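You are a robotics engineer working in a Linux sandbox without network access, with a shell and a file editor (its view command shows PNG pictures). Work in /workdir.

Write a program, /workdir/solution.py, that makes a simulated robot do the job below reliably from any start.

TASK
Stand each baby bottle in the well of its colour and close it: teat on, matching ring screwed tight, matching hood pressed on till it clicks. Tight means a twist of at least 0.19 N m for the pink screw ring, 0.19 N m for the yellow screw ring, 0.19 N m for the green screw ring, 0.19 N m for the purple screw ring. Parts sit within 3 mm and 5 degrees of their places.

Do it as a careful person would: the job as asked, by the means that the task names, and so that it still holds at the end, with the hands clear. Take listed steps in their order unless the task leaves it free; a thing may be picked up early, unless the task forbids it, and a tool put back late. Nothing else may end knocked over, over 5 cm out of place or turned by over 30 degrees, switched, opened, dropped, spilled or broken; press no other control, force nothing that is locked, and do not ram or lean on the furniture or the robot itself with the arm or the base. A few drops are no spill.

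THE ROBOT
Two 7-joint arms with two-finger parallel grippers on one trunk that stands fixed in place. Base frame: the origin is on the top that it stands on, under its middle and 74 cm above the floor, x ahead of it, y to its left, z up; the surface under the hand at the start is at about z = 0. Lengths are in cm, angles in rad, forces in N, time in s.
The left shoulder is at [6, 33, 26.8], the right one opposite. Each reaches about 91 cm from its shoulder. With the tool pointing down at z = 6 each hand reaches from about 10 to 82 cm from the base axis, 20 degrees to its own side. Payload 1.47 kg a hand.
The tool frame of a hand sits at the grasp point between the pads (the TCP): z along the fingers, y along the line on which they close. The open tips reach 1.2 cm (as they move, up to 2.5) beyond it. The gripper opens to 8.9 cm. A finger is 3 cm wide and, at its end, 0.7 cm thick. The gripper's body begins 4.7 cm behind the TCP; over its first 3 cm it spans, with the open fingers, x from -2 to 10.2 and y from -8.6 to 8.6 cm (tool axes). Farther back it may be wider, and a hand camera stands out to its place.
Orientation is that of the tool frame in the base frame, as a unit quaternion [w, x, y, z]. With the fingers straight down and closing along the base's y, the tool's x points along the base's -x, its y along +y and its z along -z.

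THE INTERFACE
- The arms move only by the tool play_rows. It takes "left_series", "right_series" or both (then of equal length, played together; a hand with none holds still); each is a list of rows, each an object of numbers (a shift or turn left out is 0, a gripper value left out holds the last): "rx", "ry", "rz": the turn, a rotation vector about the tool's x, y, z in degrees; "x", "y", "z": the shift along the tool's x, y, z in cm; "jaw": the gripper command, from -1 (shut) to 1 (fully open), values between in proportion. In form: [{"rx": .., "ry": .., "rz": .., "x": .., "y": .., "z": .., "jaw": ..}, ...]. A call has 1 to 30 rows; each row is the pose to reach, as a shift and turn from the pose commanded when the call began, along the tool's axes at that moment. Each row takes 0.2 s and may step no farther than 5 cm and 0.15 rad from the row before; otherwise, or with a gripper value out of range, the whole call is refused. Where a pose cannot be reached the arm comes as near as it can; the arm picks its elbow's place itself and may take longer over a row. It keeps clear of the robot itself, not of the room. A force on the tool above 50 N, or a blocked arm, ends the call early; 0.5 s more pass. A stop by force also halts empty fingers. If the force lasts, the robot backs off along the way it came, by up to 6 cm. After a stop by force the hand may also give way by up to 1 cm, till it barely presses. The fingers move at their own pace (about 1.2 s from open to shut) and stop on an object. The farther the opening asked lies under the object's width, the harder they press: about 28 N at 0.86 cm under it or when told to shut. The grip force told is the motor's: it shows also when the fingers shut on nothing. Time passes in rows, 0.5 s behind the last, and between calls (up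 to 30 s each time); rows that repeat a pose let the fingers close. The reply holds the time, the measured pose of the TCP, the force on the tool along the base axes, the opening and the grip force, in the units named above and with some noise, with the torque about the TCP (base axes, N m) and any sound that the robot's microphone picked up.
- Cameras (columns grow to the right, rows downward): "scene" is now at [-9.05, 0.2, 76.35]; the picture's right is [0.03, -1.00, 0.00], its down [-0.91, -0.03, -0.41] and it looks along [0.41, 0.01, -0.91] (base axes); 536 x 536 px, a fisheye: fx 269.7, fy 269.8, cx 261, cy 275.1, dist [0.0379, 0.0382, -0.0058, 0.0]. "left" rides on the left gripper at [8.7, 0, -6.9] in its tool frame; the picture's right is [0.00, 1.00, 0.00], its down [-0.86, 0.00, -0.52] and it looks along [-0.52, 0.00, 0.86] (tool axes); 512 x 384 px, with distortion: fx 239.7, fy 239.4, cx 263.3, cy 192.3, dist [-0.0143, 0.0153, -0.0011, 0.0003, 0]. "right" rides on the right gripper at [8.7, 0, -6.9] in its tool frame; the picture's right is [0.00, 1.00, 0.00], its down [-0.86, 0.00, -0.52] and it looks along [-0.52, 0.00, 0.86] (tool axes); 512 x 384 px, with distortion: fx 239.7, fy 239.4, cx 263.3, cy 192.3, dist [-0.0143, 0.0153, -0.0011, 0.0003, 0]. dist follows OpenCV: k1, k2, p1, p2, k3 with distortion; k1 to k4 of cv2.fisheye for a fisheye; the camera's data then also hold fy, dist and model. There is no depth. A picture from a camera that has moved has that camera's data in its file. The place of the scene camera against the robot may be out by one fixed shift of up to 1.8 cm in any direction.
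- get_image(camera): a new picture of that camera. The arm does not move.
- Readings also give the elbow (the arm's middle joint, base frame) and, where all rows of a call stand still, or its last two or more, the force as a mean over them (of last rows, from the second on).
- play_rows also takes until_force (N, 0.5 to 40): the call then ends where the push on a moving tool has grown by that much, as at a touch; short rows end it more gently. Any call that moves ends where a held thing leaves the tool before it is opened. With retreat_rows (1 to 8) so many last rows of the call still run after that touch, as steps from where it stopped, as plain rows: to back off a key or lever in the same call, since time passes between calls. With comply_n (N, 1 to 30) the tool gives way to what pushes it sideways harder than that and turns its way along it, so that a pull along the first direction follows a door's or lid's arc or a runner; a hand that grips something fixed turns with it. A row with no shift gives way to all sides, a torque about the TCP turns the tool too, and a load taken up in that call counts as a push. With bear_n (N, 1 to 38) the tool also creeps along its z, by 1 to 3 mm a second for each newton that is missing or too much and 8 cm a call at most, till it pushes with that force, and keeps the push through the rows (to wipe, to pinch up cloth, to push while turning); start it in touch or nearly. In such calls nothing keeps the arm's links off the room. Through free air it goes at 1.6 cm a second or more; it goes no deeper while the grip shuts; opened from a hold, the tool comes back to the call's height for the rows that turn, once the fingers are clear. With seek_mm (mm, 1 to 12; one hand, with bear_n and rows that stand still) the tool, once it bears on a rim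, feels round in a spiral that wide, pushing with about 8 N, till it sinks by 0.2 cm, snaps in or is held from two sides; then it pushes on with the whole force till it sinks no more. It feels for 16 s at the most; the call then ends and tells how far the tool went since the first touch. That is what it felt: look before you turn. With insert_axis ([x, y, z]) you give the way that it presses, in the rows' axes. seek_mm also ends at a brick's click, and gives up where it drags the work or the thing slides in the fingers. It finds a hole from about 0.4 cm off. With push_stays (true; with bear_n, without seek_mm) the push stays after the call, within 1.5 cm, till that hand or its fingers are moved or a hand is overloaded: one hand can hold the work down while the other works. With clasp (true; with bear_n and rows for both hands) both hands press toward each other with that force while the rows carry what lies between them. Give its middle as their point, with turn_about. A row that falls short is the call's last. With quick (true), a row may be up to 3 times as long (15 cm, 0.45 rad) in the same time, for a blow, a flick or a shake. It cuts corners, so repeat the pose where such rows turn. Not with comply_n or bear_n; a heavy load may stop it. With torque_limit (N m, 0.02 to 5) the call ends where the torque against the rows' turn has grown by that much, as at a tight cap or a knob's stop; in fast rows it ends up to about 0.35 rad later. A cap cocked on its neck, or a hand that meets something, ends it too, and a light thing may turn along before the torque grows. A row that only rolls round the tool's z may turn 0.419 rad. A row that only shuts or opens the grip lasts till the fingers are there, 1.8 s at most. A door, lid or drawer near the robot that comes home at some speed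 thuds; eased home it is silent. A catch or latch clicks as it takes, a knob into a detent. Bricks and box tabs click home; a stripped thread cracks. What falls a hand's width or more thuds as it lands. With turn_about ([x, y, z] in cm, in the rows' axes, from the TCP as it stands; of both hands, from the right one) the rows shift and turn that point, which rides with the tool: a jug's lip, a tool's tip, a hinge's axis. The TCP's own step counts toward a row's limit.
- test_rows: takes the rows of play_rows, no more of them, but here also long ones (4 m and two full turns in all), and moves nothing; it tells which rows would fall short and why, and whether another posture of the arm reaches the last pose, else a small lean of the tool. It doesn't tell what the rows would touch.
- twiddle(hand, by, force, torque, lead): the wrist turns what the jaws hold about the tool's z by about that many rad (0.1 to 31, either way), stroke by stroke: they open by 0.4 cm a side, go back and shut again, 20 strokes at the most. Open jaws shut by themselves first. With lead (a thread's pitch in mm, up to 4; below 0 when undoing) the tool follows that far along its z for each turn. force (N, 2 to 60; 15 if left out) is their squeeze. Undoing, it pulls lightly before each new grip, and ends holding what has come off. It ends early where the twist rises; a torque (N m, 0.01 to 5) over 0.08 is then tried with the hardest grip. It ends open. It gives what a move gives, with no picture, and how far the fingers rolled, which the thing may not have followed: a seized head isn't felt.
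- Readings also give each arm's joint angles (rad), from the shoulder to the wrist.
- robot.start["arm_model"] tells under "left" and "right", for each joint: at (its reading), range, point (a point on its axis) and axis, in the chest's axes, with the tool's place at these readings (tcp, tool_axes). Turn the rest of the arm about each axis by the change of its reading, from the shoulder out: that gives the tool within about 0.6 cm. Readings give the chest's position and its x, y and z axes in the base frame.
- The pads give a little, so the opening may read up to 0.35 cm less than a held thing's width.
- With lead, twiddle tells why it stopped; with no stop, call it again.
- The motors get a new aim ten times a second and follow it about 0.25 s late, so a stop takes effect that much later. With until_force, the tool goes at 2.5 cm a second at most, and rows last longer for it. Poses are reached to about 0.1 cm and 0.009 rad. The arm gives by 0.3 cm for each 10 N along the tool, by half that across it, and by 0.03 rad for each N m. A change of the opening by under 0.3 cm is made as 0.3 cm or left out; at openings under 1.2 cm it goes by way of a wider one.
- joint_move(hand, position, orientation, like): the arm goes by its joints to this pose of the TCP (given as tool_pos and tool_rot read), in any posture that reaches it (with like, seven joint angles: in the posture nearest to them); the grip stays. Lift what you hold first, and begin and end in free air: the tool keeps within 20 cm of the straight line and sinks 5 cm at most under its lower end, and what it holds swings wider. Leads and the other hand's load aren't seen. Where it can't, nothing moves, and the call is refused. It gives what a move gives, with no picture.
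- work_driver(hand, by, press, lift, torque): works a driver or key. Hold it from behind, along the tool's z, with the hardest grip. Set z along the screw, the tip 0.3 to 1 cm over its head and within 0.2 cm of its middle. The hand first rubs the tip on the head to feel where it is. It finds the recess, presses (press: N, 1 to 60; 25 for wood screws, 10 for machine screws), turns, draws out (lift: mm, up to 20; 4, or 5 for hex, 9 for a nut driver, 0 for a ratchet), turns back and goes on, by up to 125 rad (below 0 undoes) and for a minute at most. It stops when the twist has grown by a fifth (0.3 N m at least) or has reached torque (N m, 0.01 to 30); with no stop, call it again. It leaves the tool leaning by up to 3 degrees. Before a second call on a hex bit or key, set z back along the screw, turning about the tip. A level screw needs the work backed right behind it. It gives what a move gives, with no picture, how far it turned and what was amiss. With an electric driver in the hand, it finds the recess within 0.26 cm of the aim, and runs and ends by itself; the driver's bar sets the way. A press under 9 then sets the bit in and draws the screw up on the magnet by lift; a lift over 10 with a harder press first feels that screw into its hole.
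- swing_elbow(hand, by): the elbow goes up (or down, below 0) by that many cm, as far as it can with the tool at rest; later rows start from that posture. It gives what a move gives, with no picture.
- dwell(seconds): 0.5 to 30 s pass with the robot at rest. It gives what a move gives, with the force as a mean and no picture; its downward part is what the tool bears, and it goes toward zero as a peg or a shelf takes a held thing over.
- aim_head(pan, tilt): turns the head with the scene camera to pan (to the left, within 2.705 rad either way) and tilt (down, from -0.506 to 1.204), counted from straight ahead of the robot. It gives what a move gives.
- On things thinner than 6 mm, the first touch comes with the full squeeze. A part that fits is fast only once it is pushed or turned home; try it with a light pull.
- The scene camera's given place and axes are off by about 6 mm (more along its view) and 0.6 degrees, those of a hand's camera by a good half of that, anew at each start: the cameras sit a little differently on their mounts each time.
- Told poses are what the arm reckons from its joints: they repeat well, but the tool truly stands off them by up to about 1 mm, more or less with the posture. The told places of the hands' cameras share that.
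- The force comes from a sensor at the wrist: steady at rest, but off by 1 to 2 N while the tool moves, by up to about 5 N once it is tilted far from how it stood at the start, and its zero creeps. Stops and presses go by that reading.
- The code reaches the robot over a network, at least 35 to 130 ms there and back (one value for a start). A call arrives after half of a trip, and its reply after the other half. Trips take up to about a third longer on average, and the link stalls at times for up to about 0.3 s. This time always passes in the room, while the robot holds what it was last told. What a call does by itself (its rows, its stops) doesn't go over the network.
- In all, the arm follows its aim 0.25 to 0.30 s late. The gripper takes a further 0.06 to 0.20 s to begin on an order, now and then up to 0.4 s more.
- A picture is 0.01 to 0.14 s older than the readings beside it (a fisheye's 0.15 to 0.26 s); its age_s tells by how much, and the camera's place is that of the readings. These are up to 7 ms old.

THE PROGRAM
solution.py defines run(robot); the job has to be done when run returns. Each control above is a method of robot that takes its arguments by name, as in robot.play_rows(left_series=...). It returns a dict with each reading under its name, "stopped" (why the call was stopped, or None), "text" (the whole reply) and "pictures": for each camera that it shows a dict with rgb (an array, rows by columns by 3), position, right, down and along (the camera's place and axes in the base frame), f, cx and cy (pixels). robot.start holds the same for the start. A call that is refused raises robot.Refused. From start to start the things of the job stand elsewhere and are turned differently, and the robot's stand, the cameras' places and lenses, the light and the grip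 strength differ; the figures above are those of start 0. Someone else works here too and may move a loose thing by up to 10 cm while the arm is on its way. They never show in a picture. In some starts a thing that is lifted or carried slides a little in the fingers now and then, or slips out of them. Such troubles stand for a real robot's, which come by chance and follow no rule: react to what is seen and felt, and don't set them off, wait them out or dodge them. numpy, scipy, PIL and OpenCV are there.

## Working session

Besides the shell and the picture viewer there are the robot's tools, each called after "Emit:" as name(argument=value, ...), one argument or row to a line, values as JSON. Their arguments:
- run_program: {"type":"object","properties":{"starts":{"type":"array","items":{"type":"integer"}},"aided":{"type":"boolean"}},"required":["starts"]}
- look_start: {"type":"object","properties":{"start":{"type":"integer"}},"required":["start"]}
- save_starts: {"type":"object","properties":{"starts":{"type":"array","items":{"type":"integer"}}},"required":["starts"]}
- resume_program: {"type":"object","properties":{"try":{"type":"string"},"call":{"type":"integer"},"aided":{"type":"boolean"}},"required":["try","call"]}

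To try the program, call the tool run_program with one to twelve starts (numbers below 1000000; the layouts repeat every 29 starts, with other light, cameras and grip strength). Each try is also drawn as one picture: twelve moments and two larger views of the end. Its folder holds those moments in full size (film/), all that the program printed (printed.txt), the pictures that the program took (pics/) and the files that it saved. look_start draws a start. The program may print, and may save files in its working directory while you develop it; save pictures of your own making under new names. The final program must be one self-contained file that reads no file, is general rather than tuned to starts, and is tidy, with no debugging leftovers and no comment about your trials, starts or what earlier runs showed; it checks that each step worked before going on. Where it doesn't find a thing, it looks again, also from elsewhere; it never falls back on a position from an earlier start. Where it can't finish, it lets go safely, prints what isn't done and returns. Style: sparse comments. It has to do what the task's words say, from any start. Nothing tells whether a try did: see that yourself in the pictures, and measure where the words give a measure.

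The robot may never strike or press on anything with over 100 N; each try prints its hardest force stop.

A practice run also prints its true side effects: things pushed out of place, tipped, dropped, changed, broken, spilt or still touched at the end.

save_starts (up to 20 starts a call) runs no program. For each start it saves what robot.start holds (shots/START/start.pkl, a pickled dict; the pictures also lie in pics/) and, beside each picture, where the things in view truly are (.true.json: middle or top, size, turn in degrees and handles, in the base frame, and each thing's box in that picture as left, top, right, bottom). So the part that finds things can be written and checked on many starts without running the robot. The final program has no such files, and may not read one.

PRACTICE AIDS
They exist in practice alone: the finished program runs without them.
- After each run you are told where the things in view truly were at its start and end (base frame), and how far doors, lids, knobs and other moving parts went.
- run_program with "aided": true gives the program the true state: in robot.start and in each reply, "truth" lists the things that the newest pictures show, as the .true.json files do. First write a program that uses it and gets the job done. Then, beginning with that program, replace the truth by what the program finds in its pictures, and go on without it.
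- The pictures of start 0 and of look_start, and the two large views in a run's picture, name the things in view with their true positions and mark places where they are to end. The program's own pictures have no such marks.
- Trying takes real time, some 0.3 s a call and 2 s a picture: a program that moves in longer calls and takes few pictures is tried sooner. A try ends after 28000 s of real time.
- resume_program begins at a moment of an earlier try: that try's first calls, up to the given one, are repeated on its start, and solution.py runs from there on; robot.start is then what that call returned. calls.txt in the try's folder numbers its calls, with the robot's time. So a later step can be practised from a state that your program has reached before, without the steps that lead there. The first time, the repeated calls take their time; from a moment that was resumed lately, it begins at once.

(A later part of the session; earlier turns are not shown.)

```bash
cd /workdir; ls; wc -l src/*.py; cat mk.sh; cat src/1_base.py src/2_vision.py
```

```text
ba.py
ba2.py
cam.py
data.py
ds.py
e1.py
e2.py
e3.py
e4.py
e5.py
e6.py
e7.py
e8.py
ed.py
ev.py
ih.py
layouts.pkl
lg.py
lib0.py
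m21.pkl
m21b.pkl
mk.sh
mont.py
new1.txt
new2.txt
nt.sh
obs.pkl
old1.txt
old2.txt
p1.py
pics
pix.pkl
q1.py
q10.py
q11.py
q12.pkl
q12.py
q2.py
q3.py
q4.py
q5.py
q6.py
q7.py
q8.py
q9.py
runs
shots
sn.sh
solution.py
solution_dev021.py
src
src_v2
src_v3
src_v4
start0
summ.py
t1.py
t10.py
t2.py
t3.py
t4.py
t5.py
t6.py
t7.py
t8.py
t9.py
v
vt.py
x1.py
x3.py
  113 src/1_base.py
  341 src/2_vision.py
  160 src/3_space.py
  146 src/4_arm.py
  199 src/5_plan.py
  173 src/6_job.py
  534 src/7_work.py
   42 src/dev.py
 1708 total
#!/bin/bash
cd /workdir; cat src/[1-9]_*.py $1 src/dev.py > solution.py; python3 -c "import solution"
"""Stands four baby bottles in their wells and closes each with teat, screw ring and hood.

Lengths are in cm, forces in N and torques in N m. A part's place is the middle of its foot.
"""
from contextlib import suppress
from copy import copy
from dataclasses import dataclass, field
from functools import reduce
from itertools import islice

import cv2
import numpy as np
from scipy.optimize import least_squares
from scipy.spatial.transform import Rotation, Slerp

UP, LEVEL = np.eye(3)[2], np.eye(3)[:2]
COLOURS = ("pink", "yellow", "green", "purple")
HUES = {"pink": (296, 364), "yellow": (38, 72), "green": (82, 205), "purple": (226, 292), "amber": (20, 62),
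        "table": (195, 232)}
TABLE_TINT, TABLE_HUE = np.array([0.71, 1.0, 1.44]), 216

# Outlines as (radius, height above the foot).
PROFILES = {
    "bottle": np.array([(2.42, 0.0), (2.68, 0.4), (2.68, 9.2), (2.1, 11.6)]),
    "teat": np.array([(1.5, 0.0), (2.1, 0.5), (2.1, 0.72), (0.55, 3.8), (0.36, 4.3)]),
    "ring": np.array([(2.72, 0.0), (2.78, 1.25), (2.44, 1.76)]),
    "hood": np.array([(2.72, 0.0), (2.58, 3.46), (2.4, 3.92), (1.48, 4.5)]),
}
# How a fallen part can come to rest, as (tilt, height of its foot), and how far up its axis it is then held.
FALLEN = {"bottle": [(90, 2.7)], "teat": [(114, 2.2)], "ring": [(90, 2.76), (180, 1.76)], "hood": [(90, 2.72), (180, 4.5)]}
WAIST = {"bottle": 8.0, "teat": 1.0, "ring": 0.7, "hood": 2.0}
SOFT = {"teat": 3.5, "hood": 5.4}  # the width that these have where they are gripped, before they give
BAND_RADIUS, BAND = 2.72, (7.28, 8.6)
RIM = (2.8, 3.78)
RACK_TOP, WELL_FLOOR, WELL_PITCH = 3.4, 0.8, 8.8
CARD = (19.3, 42.0, 26.5)

# How far the fingertips reach past the TCP, by opening.
REACH = ([3.0, 4.2, 5.5, 7.0, 8.9], [2.5, 2.39, 2.18, 1.86, 1.24])
FULL_OPEN = 8.9


def unit(v):
    return v / (np.linalg.norm(v, axis=-1, keepdims=True) + 1e-12)


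def dot(a, b):
    return np.sum(a * b, axis=-1, keepdims=True)


def ramp(x, low, high):
    return np.clip((x - low) / (high - low), 0, 1)


def wrap(angle):
    return (angle + np.pi) % (2 * np.pi) - np.pi


def turn(vector):
    return Rotation.from_rotvec(vector).as_matrix()


def turn_of(matrix):
    return Rotation.from_matrix(matrix).as_rotvec()


def level(angle):
    return np.array([np.cos(angle), np.sin(angle), 0.0])


def circle(count):
    return np.array([level(angle) for angle in np.linspace(0, 2 * np.pi, count, endpoint=False)])


def tilted(degrees, count):
    """Axes at this tilt, all round."""
    return np.sin(np.radians(degrees)) * circle(count if degrees % 180 else 1) + np.cos(np.radians(degrees)) * UP


def bearing(v):
    return np.arctan2(v[..., 1], v[..., 0])


def line_through(points):
    """The middle and the direction of a row of points."""
    points = np.array(list(points))
    return points.mean(0), np.linalg.svd(points - points.mean(0))[2][0]


def pointing_down(yaw, lean=0.0):
    """Tool axes with the camera towards yaw; a positive lean swings the fingers away from the camera's side."""
    x = level(yaw)
    return np.c_[x, np.cross(-UP, x), -UP] @ turn([0, -lean, 0])


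def reach(width):
    return float(np.interp(width, *REACH))


def box(x, y, z, step=1.5):
    """Points on the faces of a box."""
    axes = [np.linspace(a, b, int(np.ceil(abs(b - a) / step)) + 1) for a, b in (x, y, z)]
    points = np.stack(np.meshgrid(*axes), -1).reshape(-1, 3)
    return points[((points == points.min(0)) | (points == points.max(0))).any(1)]


def finger_shapes(width):
    """For each finger, points on its blade and knuckle in the tool frame."""
    half, tip = width / 2, reach(width)
    finger = np.r_[box((-1.5, 1.5), (half, half + 0.8), (tip, tip - 1.3)),
                   box((-1.6, 1.6), (half, half + 1.4), (tip - 2.5, tip - 4.5), 2.0),
                   box((-1.6, 1.6), (half, half + 4.2), (tip - 5.5, -8.5), 2.2)]
    return finger, finger * [1, -1, 1]


# ---------------------------------------------------------------- pictures

class View:
    """A hand camera's picture as colour maps, with NaN where the hand hides the scene."""

    def __init__(self, picture, tool, width, gains, mount):
        self.picture, self.tool, self.width = picture, tool, width
        u, _, v = np.linalg.svd(np.array([picture["right"], picture["down"], picture["along"]], float))
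        self.told_axes = u @ v
        self.set_mount(mount)
        hue, sat, val = cv2.split(cv2.cvtColor(
            cv2.GaussianBlur(picture["rgb"].astype(np.float32) * np.float32(gains), (0, 0), 0.6), cv2.COLOR_RGB2HSV))
        hue = np.where(hue < 12, hue + 360, hue)
        # Table, greys and amber lie on one line of tints; the other colours are told by their distance from it.
        aside = np.abs(sat * np.sin(np.radians(hue - TABLE_HUE)))
        vivid, distinct = ramp(sat, 0.13, 0.3) * ramp(sat * val, 5, 12), ramp(aside, 0.06, 0.2) * ramp(aside * val, 2, 6)
        self.colours = {name: (vivid if name in ("amber", "yellow", "table") else distinct)
                        * ramp(hue, low - 5, low + 5) * ramp(hue, high + 5, high - 5) for name, (low, high) in HUES.items()}
        self.colours["pale"] = ramp(sat, 0.38, 0.22) * ramp(val, 35, 60)
        self.mask_hand()

    def set_mount(self, mount):
        """mount: the camera's shift, turn and zoom against what it is told to be."""
        self.eye = np.array(self.picture["position"], float) + mount[:3] @ self.told_axes
        self.axes = turn(mount[3:6]) @ self.told_axes
        self.focal = np.array([self.picture["f"], self.picture["fy"]]) * (1 + mount[6])

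    def mask_hand(self):
        hidden = np.zeros(self.picture["rgb"].shape[:2], np.uint8)
        hidden[int(0.9 * len(hidden)):] = 1
        position, axes = self.tool
        for finger in finger_shapes(self.width):
            pixels = self.project(position + finger @ axes.T)
            cv2.fillConvexPoly(hidden, cv2.convexHull(np.int32(np.clip(pixels, -2000, 2000))), 1)
        self.maps = {name: np.float32(np.where(hidden, np.nan, values)) for name, values in self.colours.items()}

    def without(self, *shapes):
        """The same view with these convex shapes hidden too."""
        hidden = np.zeros(self.picture["rgb"].shape[:2], np.uint8)
        for shape in shapes:
            cv2.fillConvexPoly(hidden, cv2.convexHull(np.int32(np.clip(self.project(shape), -2000, 2000))), 1)
        view = copy(self)
        view.maps = {name: np.where(hidden, np.float32("nan"), values) for name, values in self.maps.items()}
        return view

    def project(self, points):
        local = (points - self.eye) @ self.axes.T
        x, y = np.moveaxis(local[..., :2] / np.maximum(local[..., 2:], 0.5), -1, 0)
        k1, k2, p1, p2, k3 = self.picture["dist"]
        r2 = np.minimum(x * x + y * y, 4)
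        gain = 1 + r2 * (k1 + r2 * (k2 + r2 * k3))
        bent = np.stack([x * gain + 2 * p1 * x * y + p2 * (r2 + 2 * x * x),
                         y * gain + 2 * p2 * x * y + p1 * (r2 + 2 * y * y)], -1)
        return bent * self.focal + [self.picture["cx"], self.picture["cy"]]

    def sample(self, colour, points):
        pixels = np.float32(np.nan_to_num(self.project(points), nan=-9.0)).reshape(-1, 2)
        rows = np.resize(pixels, (len(pixels) // 1024 + 1, 1024, 2))
        values = cv2.remap(self.maps[colour], rows, None, cv2.INTER_LINEAR, borderValue=np.nan)
        return values.ravel()[:len(pixels)].reshape(points.shape[:-1])


def tone(colour):
    """The colour map that shows a part; teats and yellow parts share one."""
    return "amber" if colour in (None, "yellow") else colour


def white_gains(pictures):
    """Gains that give the table top its own tint."""
    pixels = np.concatenate([p["rgb"][:240:4, ::4].reshape(-1, 3) for p in pictures]).astype(np.float32)
    hue, sat, _ = cv2.cvtColor(pixels[None], cv2.COLOR_RGB2HSV)[0].T
    table = pixels[(hue > 195) & (hue < 240) & (sat > 0.25)]
    if len(table) < 500:
        return np.ones(3)
    return np.clip(TABLE_TINT / np.median(table / table[:, 1:2], axis=0), 0.8, 1.25)


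# ---------------------------------------------------------------- outlines
# Each outline is a set of edge points with outward normals square to the line of sight, for many poses at once.

def silhouette(profile, foot, axis, eye, count):
    radius, height = profile.T
    sight = unit(foot + axis * height.mean() - eye)
    side = unit(np.cross(sight, axis + [1e-4, 2e-4, 0]))
    angles = np.linspace(0, 2 * np.pi, count, endpoint=False)[:, None]
    normals = ways = np.cos(angles) * side + np.sin(angles) * np.cross(sight, side)
    for _ in range(3):
        along = dot(normals, axis)
        radial = normals - along * axis
        corner = np.argmax(np.linalg.norm(radial, axis=-1, keepdims=True) * radius + along * height, axis=-1)
        points = foot + axis * height[corner, None] + unit(radial) * radius[corner, None]
        normals = unit(ways - sight * dot(ways, points - eye) / dot(sight, points - eye))
    return points, normals


def near_side(radius, foot, axis, eye, shares):
    """Directions round a cylinder; shares of -1 and 1 are the ends of the side that the eye sees."""
    towards = eye - foot - axis * dot(eye - foot, axis)
    distance = np.linalg.norm(towards, axis=-1, keepdims=True)
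    angles = np.arccos(radius / np.where(distance > 1.3 * radius, distance, np.nan)) * np.array(shares)[:, None]
    return np.cos(angles) * unit(towards) + np.sin(angles) * np.cross(axis, unit(towards))


def circle_edge(radius, height, radial, outward, foot, axis, eye):
    """Points of a circle, their normals, and how far a step along `outward` is foreshortened."""
    points = foot + axis * height + radial * radius
    normals = unit(np.cross(np.cross(axis, radial), points - eye))
    scale = dot(normals, outward)
    return points, normals * np.sign(scale), np.abs(scale)


def outlines(kind, colour, foot, axis, eye, count):
    """A list of (colour map, points, normals, depth of the coloured area behind each point)."""
    foot, axis = foot[:, None], np.broadcast_to(axis, foot.shape)[:, None]
    if kind == "well":
        radial = circle(count)
        edges = [circle_edge(r, 0, radial, sign * radial, foot, axis, eye) for r, sign in zip(RIM, (-1, 1))]
        points, normals, scale = (np.concatenate(e, 1) for e in zip(*edges))
        return [(colour, points, normals, scale * (RIM[1] - RIM[0]))]
    points, normals = silhouette(PROFILES[kind], foot, axis, eye, count)
    if kind != "bottle":
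        return [(tone(colour), points, normals, 0 * points[..., :1] + 1.0)]
    radial = near_side(BAND_RADIUS, foot, axis, eye, np.linspace(-0.8, 0.8, count // 2))
    edges = [circle_edge(BAND_RADIUS, h, radial, sign * axis, foot, axis, eye) for h, sign in zip(BAND, (-1, 1))]
    ends = near_side(BAND_RADIUS, foot, axis, eye, np.repeat([-1, 1], count // 8))
    heights = np.tile(np.linspace(BAND[0] + 0.4, BAND[1] - 0.4, count // 8), 2)[:, None]
    edges.append((foot + axis * heights + ends * BAND_RADIUS, ends, 0 * ends[..., :1] + 0.3))
    band = [np.concatenate(e, 1) for e in zip(*edges)]
    return [(tone(colour), band[0], band[1], band[2] * (BAND[1] - BAND[0])),
            ("pale", points, normals, 0 * points[..., :1] + 1.0)]


def match(view, kind, colour, feet, axes=UP, slack=0.45):
    """For each pose, how well its outline shows (0 to 1) and which share of it is in view."""
    scores, shares = [], []
    for name, points, normals, depth in outlines(kind, colour, feet, axes, view.eye, 16):
        inside = view.sample(name, points - normals * np.minimum(slack, depth / 2))
        edge = inside * (1 - view.sample(name, points + normals * slack))
        seen = np.isfinite(edge).sum(1)
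        scores.append(np.nansum(edge, 1) / np.maximum(seen, 1))
        shares.append(seen / edge.shape[1])
    if kind == "well":
        return scores[0], shares[0]
    sight = feet + axes * PROFILES[kind][-1, 1] - view.eye
    slant = np.linalg.norm(np.cross(unit(sight), axes), axis=1)
    if kind == "bottle":
        band, body = scores
        clear = ramp(slant * view.focal[0] * (BAND[1] - BAND[0]) / np.linalg.norm(sight, axis=1), 3, 6)
        return clear * band * (0.6 + 0.6 * body) + (1 - clear) * (0.65 * body + 0.35 * band), shares[1]
    middle = np.nan_to_num(view.sample(name, feet + axes * (1.0 if kind == "ring" else 2.0)), nan=0.5)
    wrong = middle * ramp(slant, 0.85, 0.7) if kind == "ring" else 1 - middle
    return scores[0] * (1 - 0.4 * wrong), shares[0]


def evidence(views, kind, colour, feet, axes=UP, slack=0.45):
    """Support over several views; a view in which the thing is hidden counts only a little against it."""
    total = np.zeros(len(feet))
    for view in views:
        score, share = match(view, kind, colour, feet, axes, slack)
        total += np.maximum(score - 0.45, -0.12) * ramp(share, 0.35, 0.8)
    return total


def grid(centre, half, step):
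    """Points on a level rectangle."""
    x, y = (np.arange(-h, h + step / 2, step) for h in np.broadcast_to(half, 2))
    return centre + np.stack(np.meshgrid(x, y, [0.0]), -1).reshape(-1, 3)


def best_poses(views, kind, colour, feet, axes, count):
    """The best few well separated poses, as (evidence, foot, axis)."""
    total = np.concatenate([evidence(views, kind, colour, feet[i:i + 4000], axes[i:i + 4000])
                            for i in range(0, len(feet), 4000)] + [[]])
    found = []
    while len(found) < count and len(total) and total.max() > 0:
        best = total.argmax()
        found.append((total[best], feet[best], axes[best]))
        total[np.linalg.norm(feet - feet[best], axis=1) < 3.5] = 0
    return found


def search(views, kind, colour, feet, count=1):
    """Where among these places the thing stands upright."""
    name = colour if kind == "well" else tone(colour)
    height, spread, least = {"well": (0, 3.3, 2.5), "bottle": (np.mean(BAND), 2.6, 0.25)}.get(kind, (1.0, 1.8, 2))
    probes = feet[:, None] + UP * height + spread * circle(6)
    feet = feet[np.max([np.nansum(view.sample(name, probes), 1) for view in views], 0) > least]
    return best_poses(views, kind, colour, feet, np.broadcast_to(UP, feet.shape), count)


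def search_fallen(views, kind, colour, spots, count):
    """Where the part lies on its side or its head, with its waist over one of these spots."""
    found = []
    for degrees, height in FALLEN[kind]:
        axes = tilted(degrees, 24)
        waists = spots + UP * (height + WAIST[kind] * axes[0, 2])
        probes = waists[:, None] + np.r_[circle(6), 2 * circle(9)]
        shown = sum(np.nansum(view.sample(tone(colour), probes), 1) > (0.8 if kind == "bottle" else 3) for view in views)
        waists = waists[shown >= 2]
        feet = (waists[:, None] - axes * WAIST[kind]).reshape(-1, 3)
        found += best_poses(views, kind, colour, feet, np.tile(axes, (len(waists), 1)), count)
    return found


def edge_offsets(view, name, points, normals, depth, span):
    """How far along each normal the colour really ends, and how clear that edge is."""
    steps = np.linspace(-1, 1, 17) * span
    gap = np.minimum(0.2, depth[:, None] / 2)
    line = points[:, None] + normals[:, None] * steps[:, None]
    drop = view.sample(name, line - normals[:, None] * gap) - view.sample(name, line + normals[:, None] * gap)
    drop = np.nan_to_num(drop)
    best = np.argmax(drop - 0.15 * np.abs(steps) / span, 1)
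    clarity = drop[np.arange(len(drop)), best]
    near = np.abs(steps - steps[best, None]) <= 2 * gap[..., 0]
    weights = np.maximum(drop - 0.5 * clarity[:, None], 0) * near + 1e-9
    return (weights * steps).sum(1) / weights.sum(1), ramp(clarity, 0.25, 0.7)


def fit(views, kind, colour, foot, axis, shifts, pivots=(), about=None, squash=np.eye(3), clear_foot=False):
    """Fits the outline to the pictures, free to shift along `shifts` and to turn about `pivots`.

    Each of these is as long as the error that may be expected. `squash` deforms a soft part about its foot.
    A bottle is fitted by its band and, with `clear_foot`, by its foot too.
    Returns the foot, the axis and the share of the outline in view that lies on an edge.
    """
    shifts, pivots = np.reshape(shifts, (-1, 3)), np.reshape(pivots, (-1, 3))
    about, unsquash = foot if about is None else about, np.linalg.inv(squash)
    moved = np.zeros(len(shifts) + len(pivots) + 1)
    for span in (0.7, 0.5, 0.35, 0.25, 0.25):
        rows = []
        edges = [(view, *edge) for view in views
                 for edge in outlines(kind, colour, foot[None], axis, foot + unsquash @ (view.eye - foot), 64)]
        for view, name, points, normals, depth in edges:
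            points, normals = foot + (points[0] - foot) @ squash, unit(normals[0] @ unsquash)
            seen = np.isfinite(view.sample(name, points + span * normals))
            if name == "pale":
                seen &= clear_foot & ((points - foot) @ axis < 1)
            points, normals = points[seen], normals[seen]
            offsets, weights = edge_offsets(view, name, points, normals, depth[0, seen], span)
            blur = np.linalg.norm(points - view.eye, axis=1) * 0.5 / view.focal[0]
            rows.append(np.c_[normals @ shifts.T, np.cross(points - about, normals) @ pivots.T, blur,
                              offsets - blur * moved[-1], weights])
        rows = np.concatenate(rows)
        slopes, offsets, weights = rows[:, :-2], rows[:, -2], rows[:, -1]
        step = np.zeros(len(moved))
        for tolerance in (span, span / 2, span / 4):
            trust = 100 * weights / (1 + ((offsets - slopes @ step) / tolerance) ** 2) ** 2
            step = np.linalg.solve(slopes.T * trust @ slopes + np.eye(len(step)), slopes.T * trust @ offsets - moved)
        moved += step
        shift, spin = step[:len(shifts)] @ shifts, turn(step[len(shifts):-1] @ pivots)
        foot, axis, about = about + shift + spin @ (foot - about), spin @ axis, about + shift
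    on_edge = (weights > 0.3) & (np.abs(offsets - slopes @ step) < 0.12)
    return foot, axis, on_edge.sum() / max(len(rows), 24)


def refit(views, kind, colour, foot, axis):
    """Fits a part that rests on the table, whichever way it lies."""
    lying = abs(axis[2]) < 0.9
    return fit(views, kind, colour, foot, axis, LEVEL, 0.3 * UP * lying, foot + axis * WAIST[kind], clear_foot=lying)


def likeness(views, kind, colour, foot, axis):
    """How closely a fitted pose matches, near views counting most; which way up a ring lies shows by its hole."""
    scores, weights = [], []
    for view in views:
        (score,), (share,) = match(view, kind, colour, foot[None], axis, 0.2)
        if kind == "ring" and abs(axis[2]) > 0.9:
            inner, outer = (view.sample(tone(colour), foot + axis * 1.7 + circle(16) * radius) for radius in (1.2, 1.85))
            score += np.nan_to_num(outer - inner).mean()
        scores.append(np.nan_to_num(score))
        weights.append(ramp(share, 0.5, 0.9) / np.linalg.norm(view.eye - foot) + 1e-9)
    return np.average(scores, weights=weights)


def how_it_lies(views, kind, colour, foot, axis):
    """The foot and axis that suit the views best, of all ways in which the part could rest about there."""
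    half, standing, lying = PROFILES[kind][-1, 1] / 2, [], [(np.inf, foot, axis)]
    spots = grid((foot + axis * half) * [1, 1, 0], 1.5, 0.5)
    for degrees, height in [(0, 0.0)] + FALLEN[kind]:
        for way in tilted(degrees, 12):
            feet = spots + UP * height - way * [1, 1, 0] * half
            poses = best_poses(views, kind, colour, feet, np.broadcast_to(way, feet.shape), 1)
            (lying if degrees % 180 else standing).extend(poses)
    starts = standing + sorted(lying, key=lambda pose: -pose[0])[:6]
    poses = [refit(views, kind, colour, *start[1:])[:2] for start in starts]
    debug("ways", [(pose[1], likeness(views, kind, colour, *pose)) for pose in poses])
    return max(poses, key=lambda pose: likeness(views, kind, colour, *pose))


def calibrate(views, wells):
    """The camera's mount and the wells' places that explain several views of the rack."""
    middle, along = line_through(wells.values())
    order = sorted(wells, key=lambda colour: wells[colour] @ along)

    def layout(pose):
        return {colour: np.r_[pose[:2], RACK_TOP] + level(pose[2]) * WELL_PITCH * (i - 1.5)
                for i, colour in enumerate(order)}

    def misfit(values):
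        places = layout(values[7:])
        for view in views:
            view.set_mount(values[:7])
        errors = [(view.project(places[colour]) - pixel) * weight for view, colour, pixel, weight in sightings]
        return np.concatenate(errors + [values[:7] / [0.5, 0.5, 0.5, 0.01, 0.01, 0.01, 0.005]])

    values = np.r_[np.zeros(7), middle[:2], np.arctan2(along[1], along[0])]
    for half in (2.0, 0.5):
        sightings = []
        for view in views:
            view.set_mount(values[:7])
            view.mask_hand()
            for colour, place in layout(values[7:]).items():
                for _, start, _ in search([view], "well", colour, grid(place, half, 0.25)):
                    found, _, quality = fit([view], "well", colour, start, UP, LEVEL)
                    if quality > 0.5 and match(view, "well", colour, found[None])[1][0] > 0.7:
                        sightings.append((view, colour, view.project(found), 2.5 * quality))
        if len(sightings) < 6:
            return None
        values = least_squares(misfit, values, loss="soft_l1", f_scale=2.0, x_scale="jac").x
    error = np.median(np.abs(misfit(values)[:-7]))
    debug("calibration", len(sightings), "sightings, error", error, values)
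    return (values[:7], layout(values[7:])) if error < 2.0 else None


def find_card(views):
    """The folded leaflet that stands behind the parts: its middle and the way it faces, or None."""
    sides = np.linspace(0.04, 0.5, 6)[:, None] * [CARD[0] / 2, 0, CARD[2]]
    front = np.linspace(-0.47, 0.47, 14)[:, None] * [0, CARD[1], 0]
    points = np.r_[front, sides + [0, CARD[1] / 2, 0], sides - [0, CARD[1] / 2, 0]] - [CARD[0] / 2, 0, 0]
    inward = np.repeat([unit(np.array([CARD[0] / 2, 0, CARD[2]])) * 2, [0, -1, 0], [0, 1, 0]], [14, 6, 6], 0)
    outward = np.repeat([[-1.2, 0, 0], [0, 1, 0], [0, -1, 0]], [14, 6, 6], 0)
    feet, best = grid(np.array([58.0, 0, 0]), (14, 55), 1.0)[:, None], (0.8, None)
    for yaw in np.radians(np.arange(-30, 31, 3)):
        inner, outer = (feet + (points + step) @ turn(UP * yaw).T for step in (inward, outward))
        total = sum(np.nansum(view.sample("pale", inner) * view.sample("table", outer), 1) for view in views) / 26
        if total.max() > best[0]:
            best = (total.max(), (feet[total.argmax(), 0], yaw))
    debug("card", best)
    return best[1]
```

```bash
cd /workdir; cat src/3_space.py src/4_arm.py
```

```text
# ---------------------------------------------------------------- what is in the way

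@dataclass(eq=False)
class Part:
    kind: str
    colour: str | None
    foot: np.ndarray
    axis: np.ndarray = field(default_factory=UP.copy)
    home: str | None = None  # the colour of the well that it stands in or over
    fast: bool = False       # nothing more has to be done to it there
    views: tuple = ()        # for a part that may have fallen over, the views that tell how it lies

    def __str__(self):
        return f"{self.colour} {self.kind}" if self.colour else self.kind

    @property
    def upright(self):
        return self.axis[2] > 0.9

    @property
    def headlong(self):
        return self.axis[2] < -0.9

    @property
    def waist(self):
        return self.foot + self.axis * WAIST[self.kind]

    @property
    def spot(self):
        return self.waist * [1, 1, 0]

    @property
    def height(self):
        return PROFILES[self.kind][:, 1].max()

    def distance(self, points):
        offset = points - self.foot
        along = offset @ self.axis
        across = np.sqrt(np.abs(np.einsum("...i,...i", offset, offset) - along ** 2))
        corners = PROFILES[self.kind]
        widest = corners[:, 0].argmax()
        radius = np.interp(along, corners[widest:, 1], corners[widest:, 0])
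        return outside(across - radius, np.abs(along - self.height / 2) - self.height / 2)

    def shell(self):
        """Points round the part."""
        side = unit(np.cross(self.axis, [0.3, 0.5, 0.2]))
        ring = np.array([turn(self.axis * a) @ side for a in np.arange(12) * np.pi / 6])
        return np.concatenate([self.foot + self.axis * h + ring * r for r, h in PROFILES[self.kind]])


def outside(*gaps):
    """Distance to a solid, from the distances to its pairs of faces."""
    return np.sqrt(sum(np.maximum(gap, 0) ** 2 for gap in gaps)) + np.minimum(reduce(np.maximum, gaps), 0)


def post_distance(points, centre, radius, top):
    return outside(np.hypot(points[..., 0] - centre[0], points[..., 1] - centre[1]) - radius, points[..., 2] - top)


def hand_shape(width):
    """Points on the hand and wrist in the tool frame."""
    return np.concatenate([*finger_shapes(width),
                           box((-2.4, 3.0), (-5, 5), (-4.3, -8), 2.5), box((-3.8, 3.8), (-5, 5), (-10, -15), 2.5),
                           box((-6.0, -3.0), (-2.6, 2.6), (-7.8, -11.6)), box((7.4, 11.3), (-1.6, 1.6), (-6, -9.8)),
                           box((4.0, 7.0), (-1.6, 1.6), (-9, -13), 2.0),
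                           circle(12) * 4.5 - UP * 18, circle(12) * 4.5 - UP * 22])


@dataclass
class Room:
    """The things on the table, as far as they have been seen."""
    parts: list = field(default_factory=list)
    wells: dict = field(default_factory=dict)
    card: tuple | None = None

    def distance(self, points, ignore=()):
        far = max([68.0] + [part.foot[0] + 7 for part in self.parts])
        gaps = [far - points[..., 0]]
        low, high = points.reshape(-1, 3).min(0) - 6, points.reshape(-1, 3).max(0) + 6
        for part in self.parts:
            ends = np.array([part.foot, part.foot + part.axis * part.height])
            if part not in ignore and (ends.max(0) > low).all() and (ends.min(0) < high).all():
                gaps.append(part.distance(points))
        if self.wells:
            gaps.append(self.rack_distance(points))
        if self.card:
            foot, yaw = self.card
            deep, wide = np.abs((points - foot) @ level(yaw)), np.abs((points - foot) @ level(yaw + np.pi / 2))
            slope = unit(np.array([CARD[2], CARD[0] / 2]))
            gaps.append(outside(wide - CARD[1] / 2, (deep - CARD[0] / 2) * slope[0] + points[..., 2] * slope[1],
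                                points[..., 2] - CARD[2]) - 0.7)
        return reduce(np.minimum, gaps)

    def rack_shell(self):
        middle, along = line_through(self.wells.values())
        corners = box(np.array([-2, 2]) * WELL_PITCH, np.array([-0.5, 0.5]) * WELL_PITCH, (-RACK_TOP, 0), 3.0)
        return middle + corners @ [along, np.cross(UP, along), UP]

    def rack_distance(self, points):
        middle, along = line_through(self.wells.values())
        offset = points - middle
        lengthwise, across = np.abs(offset @ along), np.abs(offset @ np.cross(UP, along))
        return np.minimum(outside(lengthwise - 2 * WELL_PITCH - 0.1, across - WELL_PITCH / 2, points[..., 2] - RACK_TOP),
                          outside(lengthwise - 2 * WELL_PITCH - 2.2, across - 1.5, points[..., 2] - 2.0))


class Chain:
    """An arm's kinematics, for many postures at once."""

    # Joints 2 to 6 to start from. The first fold keeps joint 3; the others keep joint 5 and reach close to the base.
    FOLDS = np.array([(-0.3, 0, 2.3, 0, 1.2), (-0.3, -0.8, 2.8, 2.6, -0.4), (-0.3, 0.8, 2.8, -2.6, -0.4)])

    def __init__(self, model, chest):
        self.at, self.limits = np.array(model["at"]), np.array(model["range"])
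        self.points, self.axes = np.array(model["point"]) + chest, unit(np.array(model["axis"]))
        self.tcp = np.array(model["tcp"]) + chest
        self.tool = Rotation.from_matrix(np.array(model["tool_axes"]).T).as_matrix()
        self.base = self.points[0] * [1, 1, 0]

    def forward(self, joints):
        spins = turn((self.axes * (joints - self.at)[..., None]).reshape(-1, 3)).reshape(-1, 7, 3, 3)
        frame, shift, points, axes = np.eye(3)[None].repeat(len(joints), 0), 0, [], []
        for point, axis, spin in zip(self.points, self.axes, spins.swapaxes(0, 1)):
            points.append(frame @ point + shift)
            axes.append(frame @ axis)
            frame = frame @ spin
            shift = points[-1] - frame @ point
        return frame @ self.tcp + shift, frame @ self.tool, np.stack(points, 1), np.stack(axes, 1)

    def heading(self, places):
        return bearing(places - self.base)

    def solve(self, places, frames, folds, joints=None):
        """Joints for each pose and fold, and whether they reach it."""
        free = np.arange(7) != np.where(folds == 0, 2, 4)[:, None]
        if joints is None:
            joints = np.zeros((len(places), 7))
            joints[:, 0] = self.heading(places) * self.axes[0, 2] - self.FOLDS[folds, 1]
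            joints[:, 1:6] = self.FOLDS[folds]
            _, tool, _, axes = self.forward(joints)
            joints[:, 6] = np.arctan2(dot(np.cross(tool[..., 0], frames[..., 0]), axes[:, 6]),
                                      dot(tool[..., 0], frames[..., 0]))[:, 0]
        low, high = self.limits.T + [[0.08], [-0.08]]
        for _ in range(16):
            tcp, tool, points, axes = self.forward(joints)
            error = np.c_[(places - tcp) / 30, np.cross(tool, frames, axis=1).sum(2) / 2]
            slopes = np.concatenate([np.cross(axes, tcp[:, None] - points) / 30, axes], 2) * free[..., None]
            step = (slopes @ np.linalg.solve(slopes.swapaxes(1, 2) @ slopes + 3e-4 * np.eye(6), error[..., None]))[..., 0]
            joints = joints + step / np.maximum(1, np.abs(step).max(1, keepdims=True) / 0.3)
            joints = np.c_[np.clip(joints[:, :6], low[:6], high[:6]), wrap(joints[:, 6])]
        return joints, (np.linalg.norm(error, axis=1) < 0.005) & (np.abs(joints[:, 6]) < high[6] - 0.1)

    def links(self, joints):
        """Points along the middle of the upper arm, the forearm and the wrist."""
        points = self.forward(joints)[2]
        shares = np.linspace(0, 1, 6)[:, None]
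        return [points[:, a, None] + shares * (points[:, b] - points[:, a])[:, None] for a, b in ((1, 3), (3, 5), (5, 6))]


# ---------------------------------------------------------------- one arm

class Setback(Exception):
    """A step did not go as it should."""


class Short(Setback):
    """An arm could not get where it was sent."""


def jaw(width):
    return {} if width is None else {"jaw": float(np.clip(2 * width / FULL_OPEN - 1, -1, 1))}


class Arm:
    def __init__(self, robot, side):
        self.robot, self.side = robot, side
        self.chain = Chain(robot.start["arm_model"][side], np.array(robot.start["chest position"]))
        self.outward = np.sign(self.chain.base[1])
        self.mount, self.gains = np.zeros(7), white_gains([robot.start["pictures"][side]])
        self.wells, self.parked, self.clicked, self.dead_ends = {}, None, False, []
        self.read(robot.start)
        self.aim = self.place

    def read(self, reply):
        def value(name):
            return np.array(reply[f"{self.side}_{name}"], float)

        self.place, self.frame = value("tool_pos"), Rotation.from_quat(np.roll(value("tool_rot"), -1)).as_matrix()
        self.joints, self.force, self.torque = value("joint angles"), value("ft_force"), value("torque")
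        self.width, self.squeeze = float(value("grip_width")), float(value("grip_force"))
        lines = reply.get("text", "").splitlines()
        self.stopped, self.short = reply.get("stopped"), any("out of reach" in line for line in lines)
        self.clicked |= any(line.startswith("heard") and ("snap" in line or "click" in line) for line in lines)

    def look(self):
        picture = self.robot.get_image(camera=self.side)["pictures"][self.side]
        return View(picture, (self.place, self.frame), self.width, self.gains, self.mount)

    def rows(self, poses, width=None):
        rows, last = [], np.zeros(3)
        for place, frame in poses:
            spin = turn_of(self.frame.T @ frame)
            last = min(spin, spin - 2 * np.pi * unit(spin), key=lambda option: np.linalg.norm(option - last))
            values = np.r_[(place - self.aim) @ self.frame, np.degrees(last)]
            rows.append(dict(zip(("x", "y", "z", "rx", "ry", "rz"), values.tolist()), **jaw(width)))
        return rows

    def play(self, rows, **options):
        """Rows count from the pose last commanded, which the hand only comes near; `aim` keeps track of it."""
        aim = self.aim + self.frame @ [rows[-1].get(name, 0.0) for name in "xyz"]
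        self.read(self.robot.play_rows(**{f"{self.side}_series": rows}, **options))
        plain = not self.stopped and np.linalg.norm(aim - self.place) < 0.25
        self.aim = self.place + 0.6 * plain * (aim - self.place)

    def line(self, place, frame, step):
        spin = turn_of(self.frame.T @ frame)
        count = int(max(np.linalg.norm(place - self.aim) / step, np.linalg.norm(spin) / 0.13)) + 1
        return [(self.aim + (place - self.aim) * s, self.frame @ turn(spin * s))
                for s in np.arange(1, count + 1) / count]

    def follow(self, poses, width=None, **options):
        """Plays the poses; False if the hand was stopped on the way."""
        while poses:
            count = 1
            while count < min(len(poses), 30) and np.linalg.norm(turn_of(self.frame.T @ poses[count][1])) < 2.9:
                count += 1
            self.play(self.rows(poses[:count], width), **options)
            if self.stopped:
                return False
            place, frame = poses[count - 1]
            gap = max(np.linalg.norm(place - self.place), 10 * np.linalg.norm(turn_of(self.frame.T @ frame)))
            if gap > (0.4 if self.short else 2.5):
                self.dead_ends.append((self.place, self.frame))
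                raise Short(f"the {self.side} hand fell short")
            poses = poses[count:]
        return True

    def can_follow(self, poses):
        rows = self.rows(poses[::-1][::len(poses) // 30 + 1][::-1])
        reply = self.robot.test_rows(**{f"{self.side}_series": rows})
        debug("test", reply["text"][:300])
        return not reply.get(f"{self.side} hand would fall short")

    def move(self, place, frame=None, width=None, step=3.0):
        """A straight move that has to get there."""
        frame = self.frame if frame is None else frame
        if not self.follow(self.line(place, frame, step), width):
            raise Setback(f"the {self.side} hand was stopped: {self.stopped}")

    def settle(self, place, frame):
        """Moves, then takes out what error is left."""
        for tolerance in (0.04, 0.12, 0.15):
            if np.linalg.norm(place - self.aim) < tolerance and np.linalg.norm(turn_of(self.frame.T @ frame)) < 0.01:
                return
            self.move(place, frame)

    def rise(self, height):
        if self.place[2] < height - 0.3:
            self.move(np.r_[self.aim[:2], height])

    def lower(self, place, force, step=0.5):
        """Goes down to the place; True if it touched something."""
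        return not self.follow(self.line(place, self.frame, step), until_force=force)

    def push(self, force):
        """Presses straight down; the rows lead inward as the arm gives outward under the load."""
        inward = unit((self.chain.base - self.place) * [1, 1, 0])
        self.lower(self.place + force / 13 * (0.17 * inward - UP), force, 0.1)

    def set_jaws(self, width):
        self.play(self.rows([(self.aim, self.frame)] * 2, width))

    def aloft(self, heading):
        return self.chain.base + 48 * level(heading) + UP * 44, pointing_down(heading)

    def swing(self, place, frame, fold=0, joints=None):
        joints, _ = self.chain.solve(place[None], frame[None], np.array([fold]), joints)
        orientation = np.roll(Rotation.from_matrix(frame).as_quat(), 1)
        self.read(self.robot.joint_move(hand=self.side, position=place.tolist(), orientation=orientation.tolist(),
                                        like=joints[0].tolist()))
        self.aim = self.place
        if self.stopped:
            raise Setback(f"the {self.side} arm was stopped: {self.stopped}")

    def sweep(self, place, frame, fold=0, joints=None):
        """Swings round the base; in quarter turns if it can't be done at once."""
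        start, end = self.chain.heading(self.place), self.chain.heading(place)
        try:
            self.swing(place, frame, fold, joints)
        except self.robot.Refused as refusal:
            debug("refused", refusal)
            for heading in np.linspace(start, end, max(int(abs(end - start) / 1.5), 1) + 2)[1:-1]:
                self.swing(*self.aloft(heading))
            self.swing(place, frame, fold, joints)

    def roll(self, angle, step, then=None, **options):
        """Rolls about the tool's z and then, if asked, shuts the jaws to a width."""
        count = max(int(np.ceil(abs(angle) / step)), 1)
        rows = [{"rz": float(np.degrees(angle) * (i + 1) / count)} for i in range(count)]
        self.play((rows + rows[-1:] + [dict(rows[-1], **jaw(then))] * (1 + (then is not None)))[:30], **options)

    def bear(self, force, **options):
        self.play([{"z": 0.0}] * 6, bear_n=force, **options)
```

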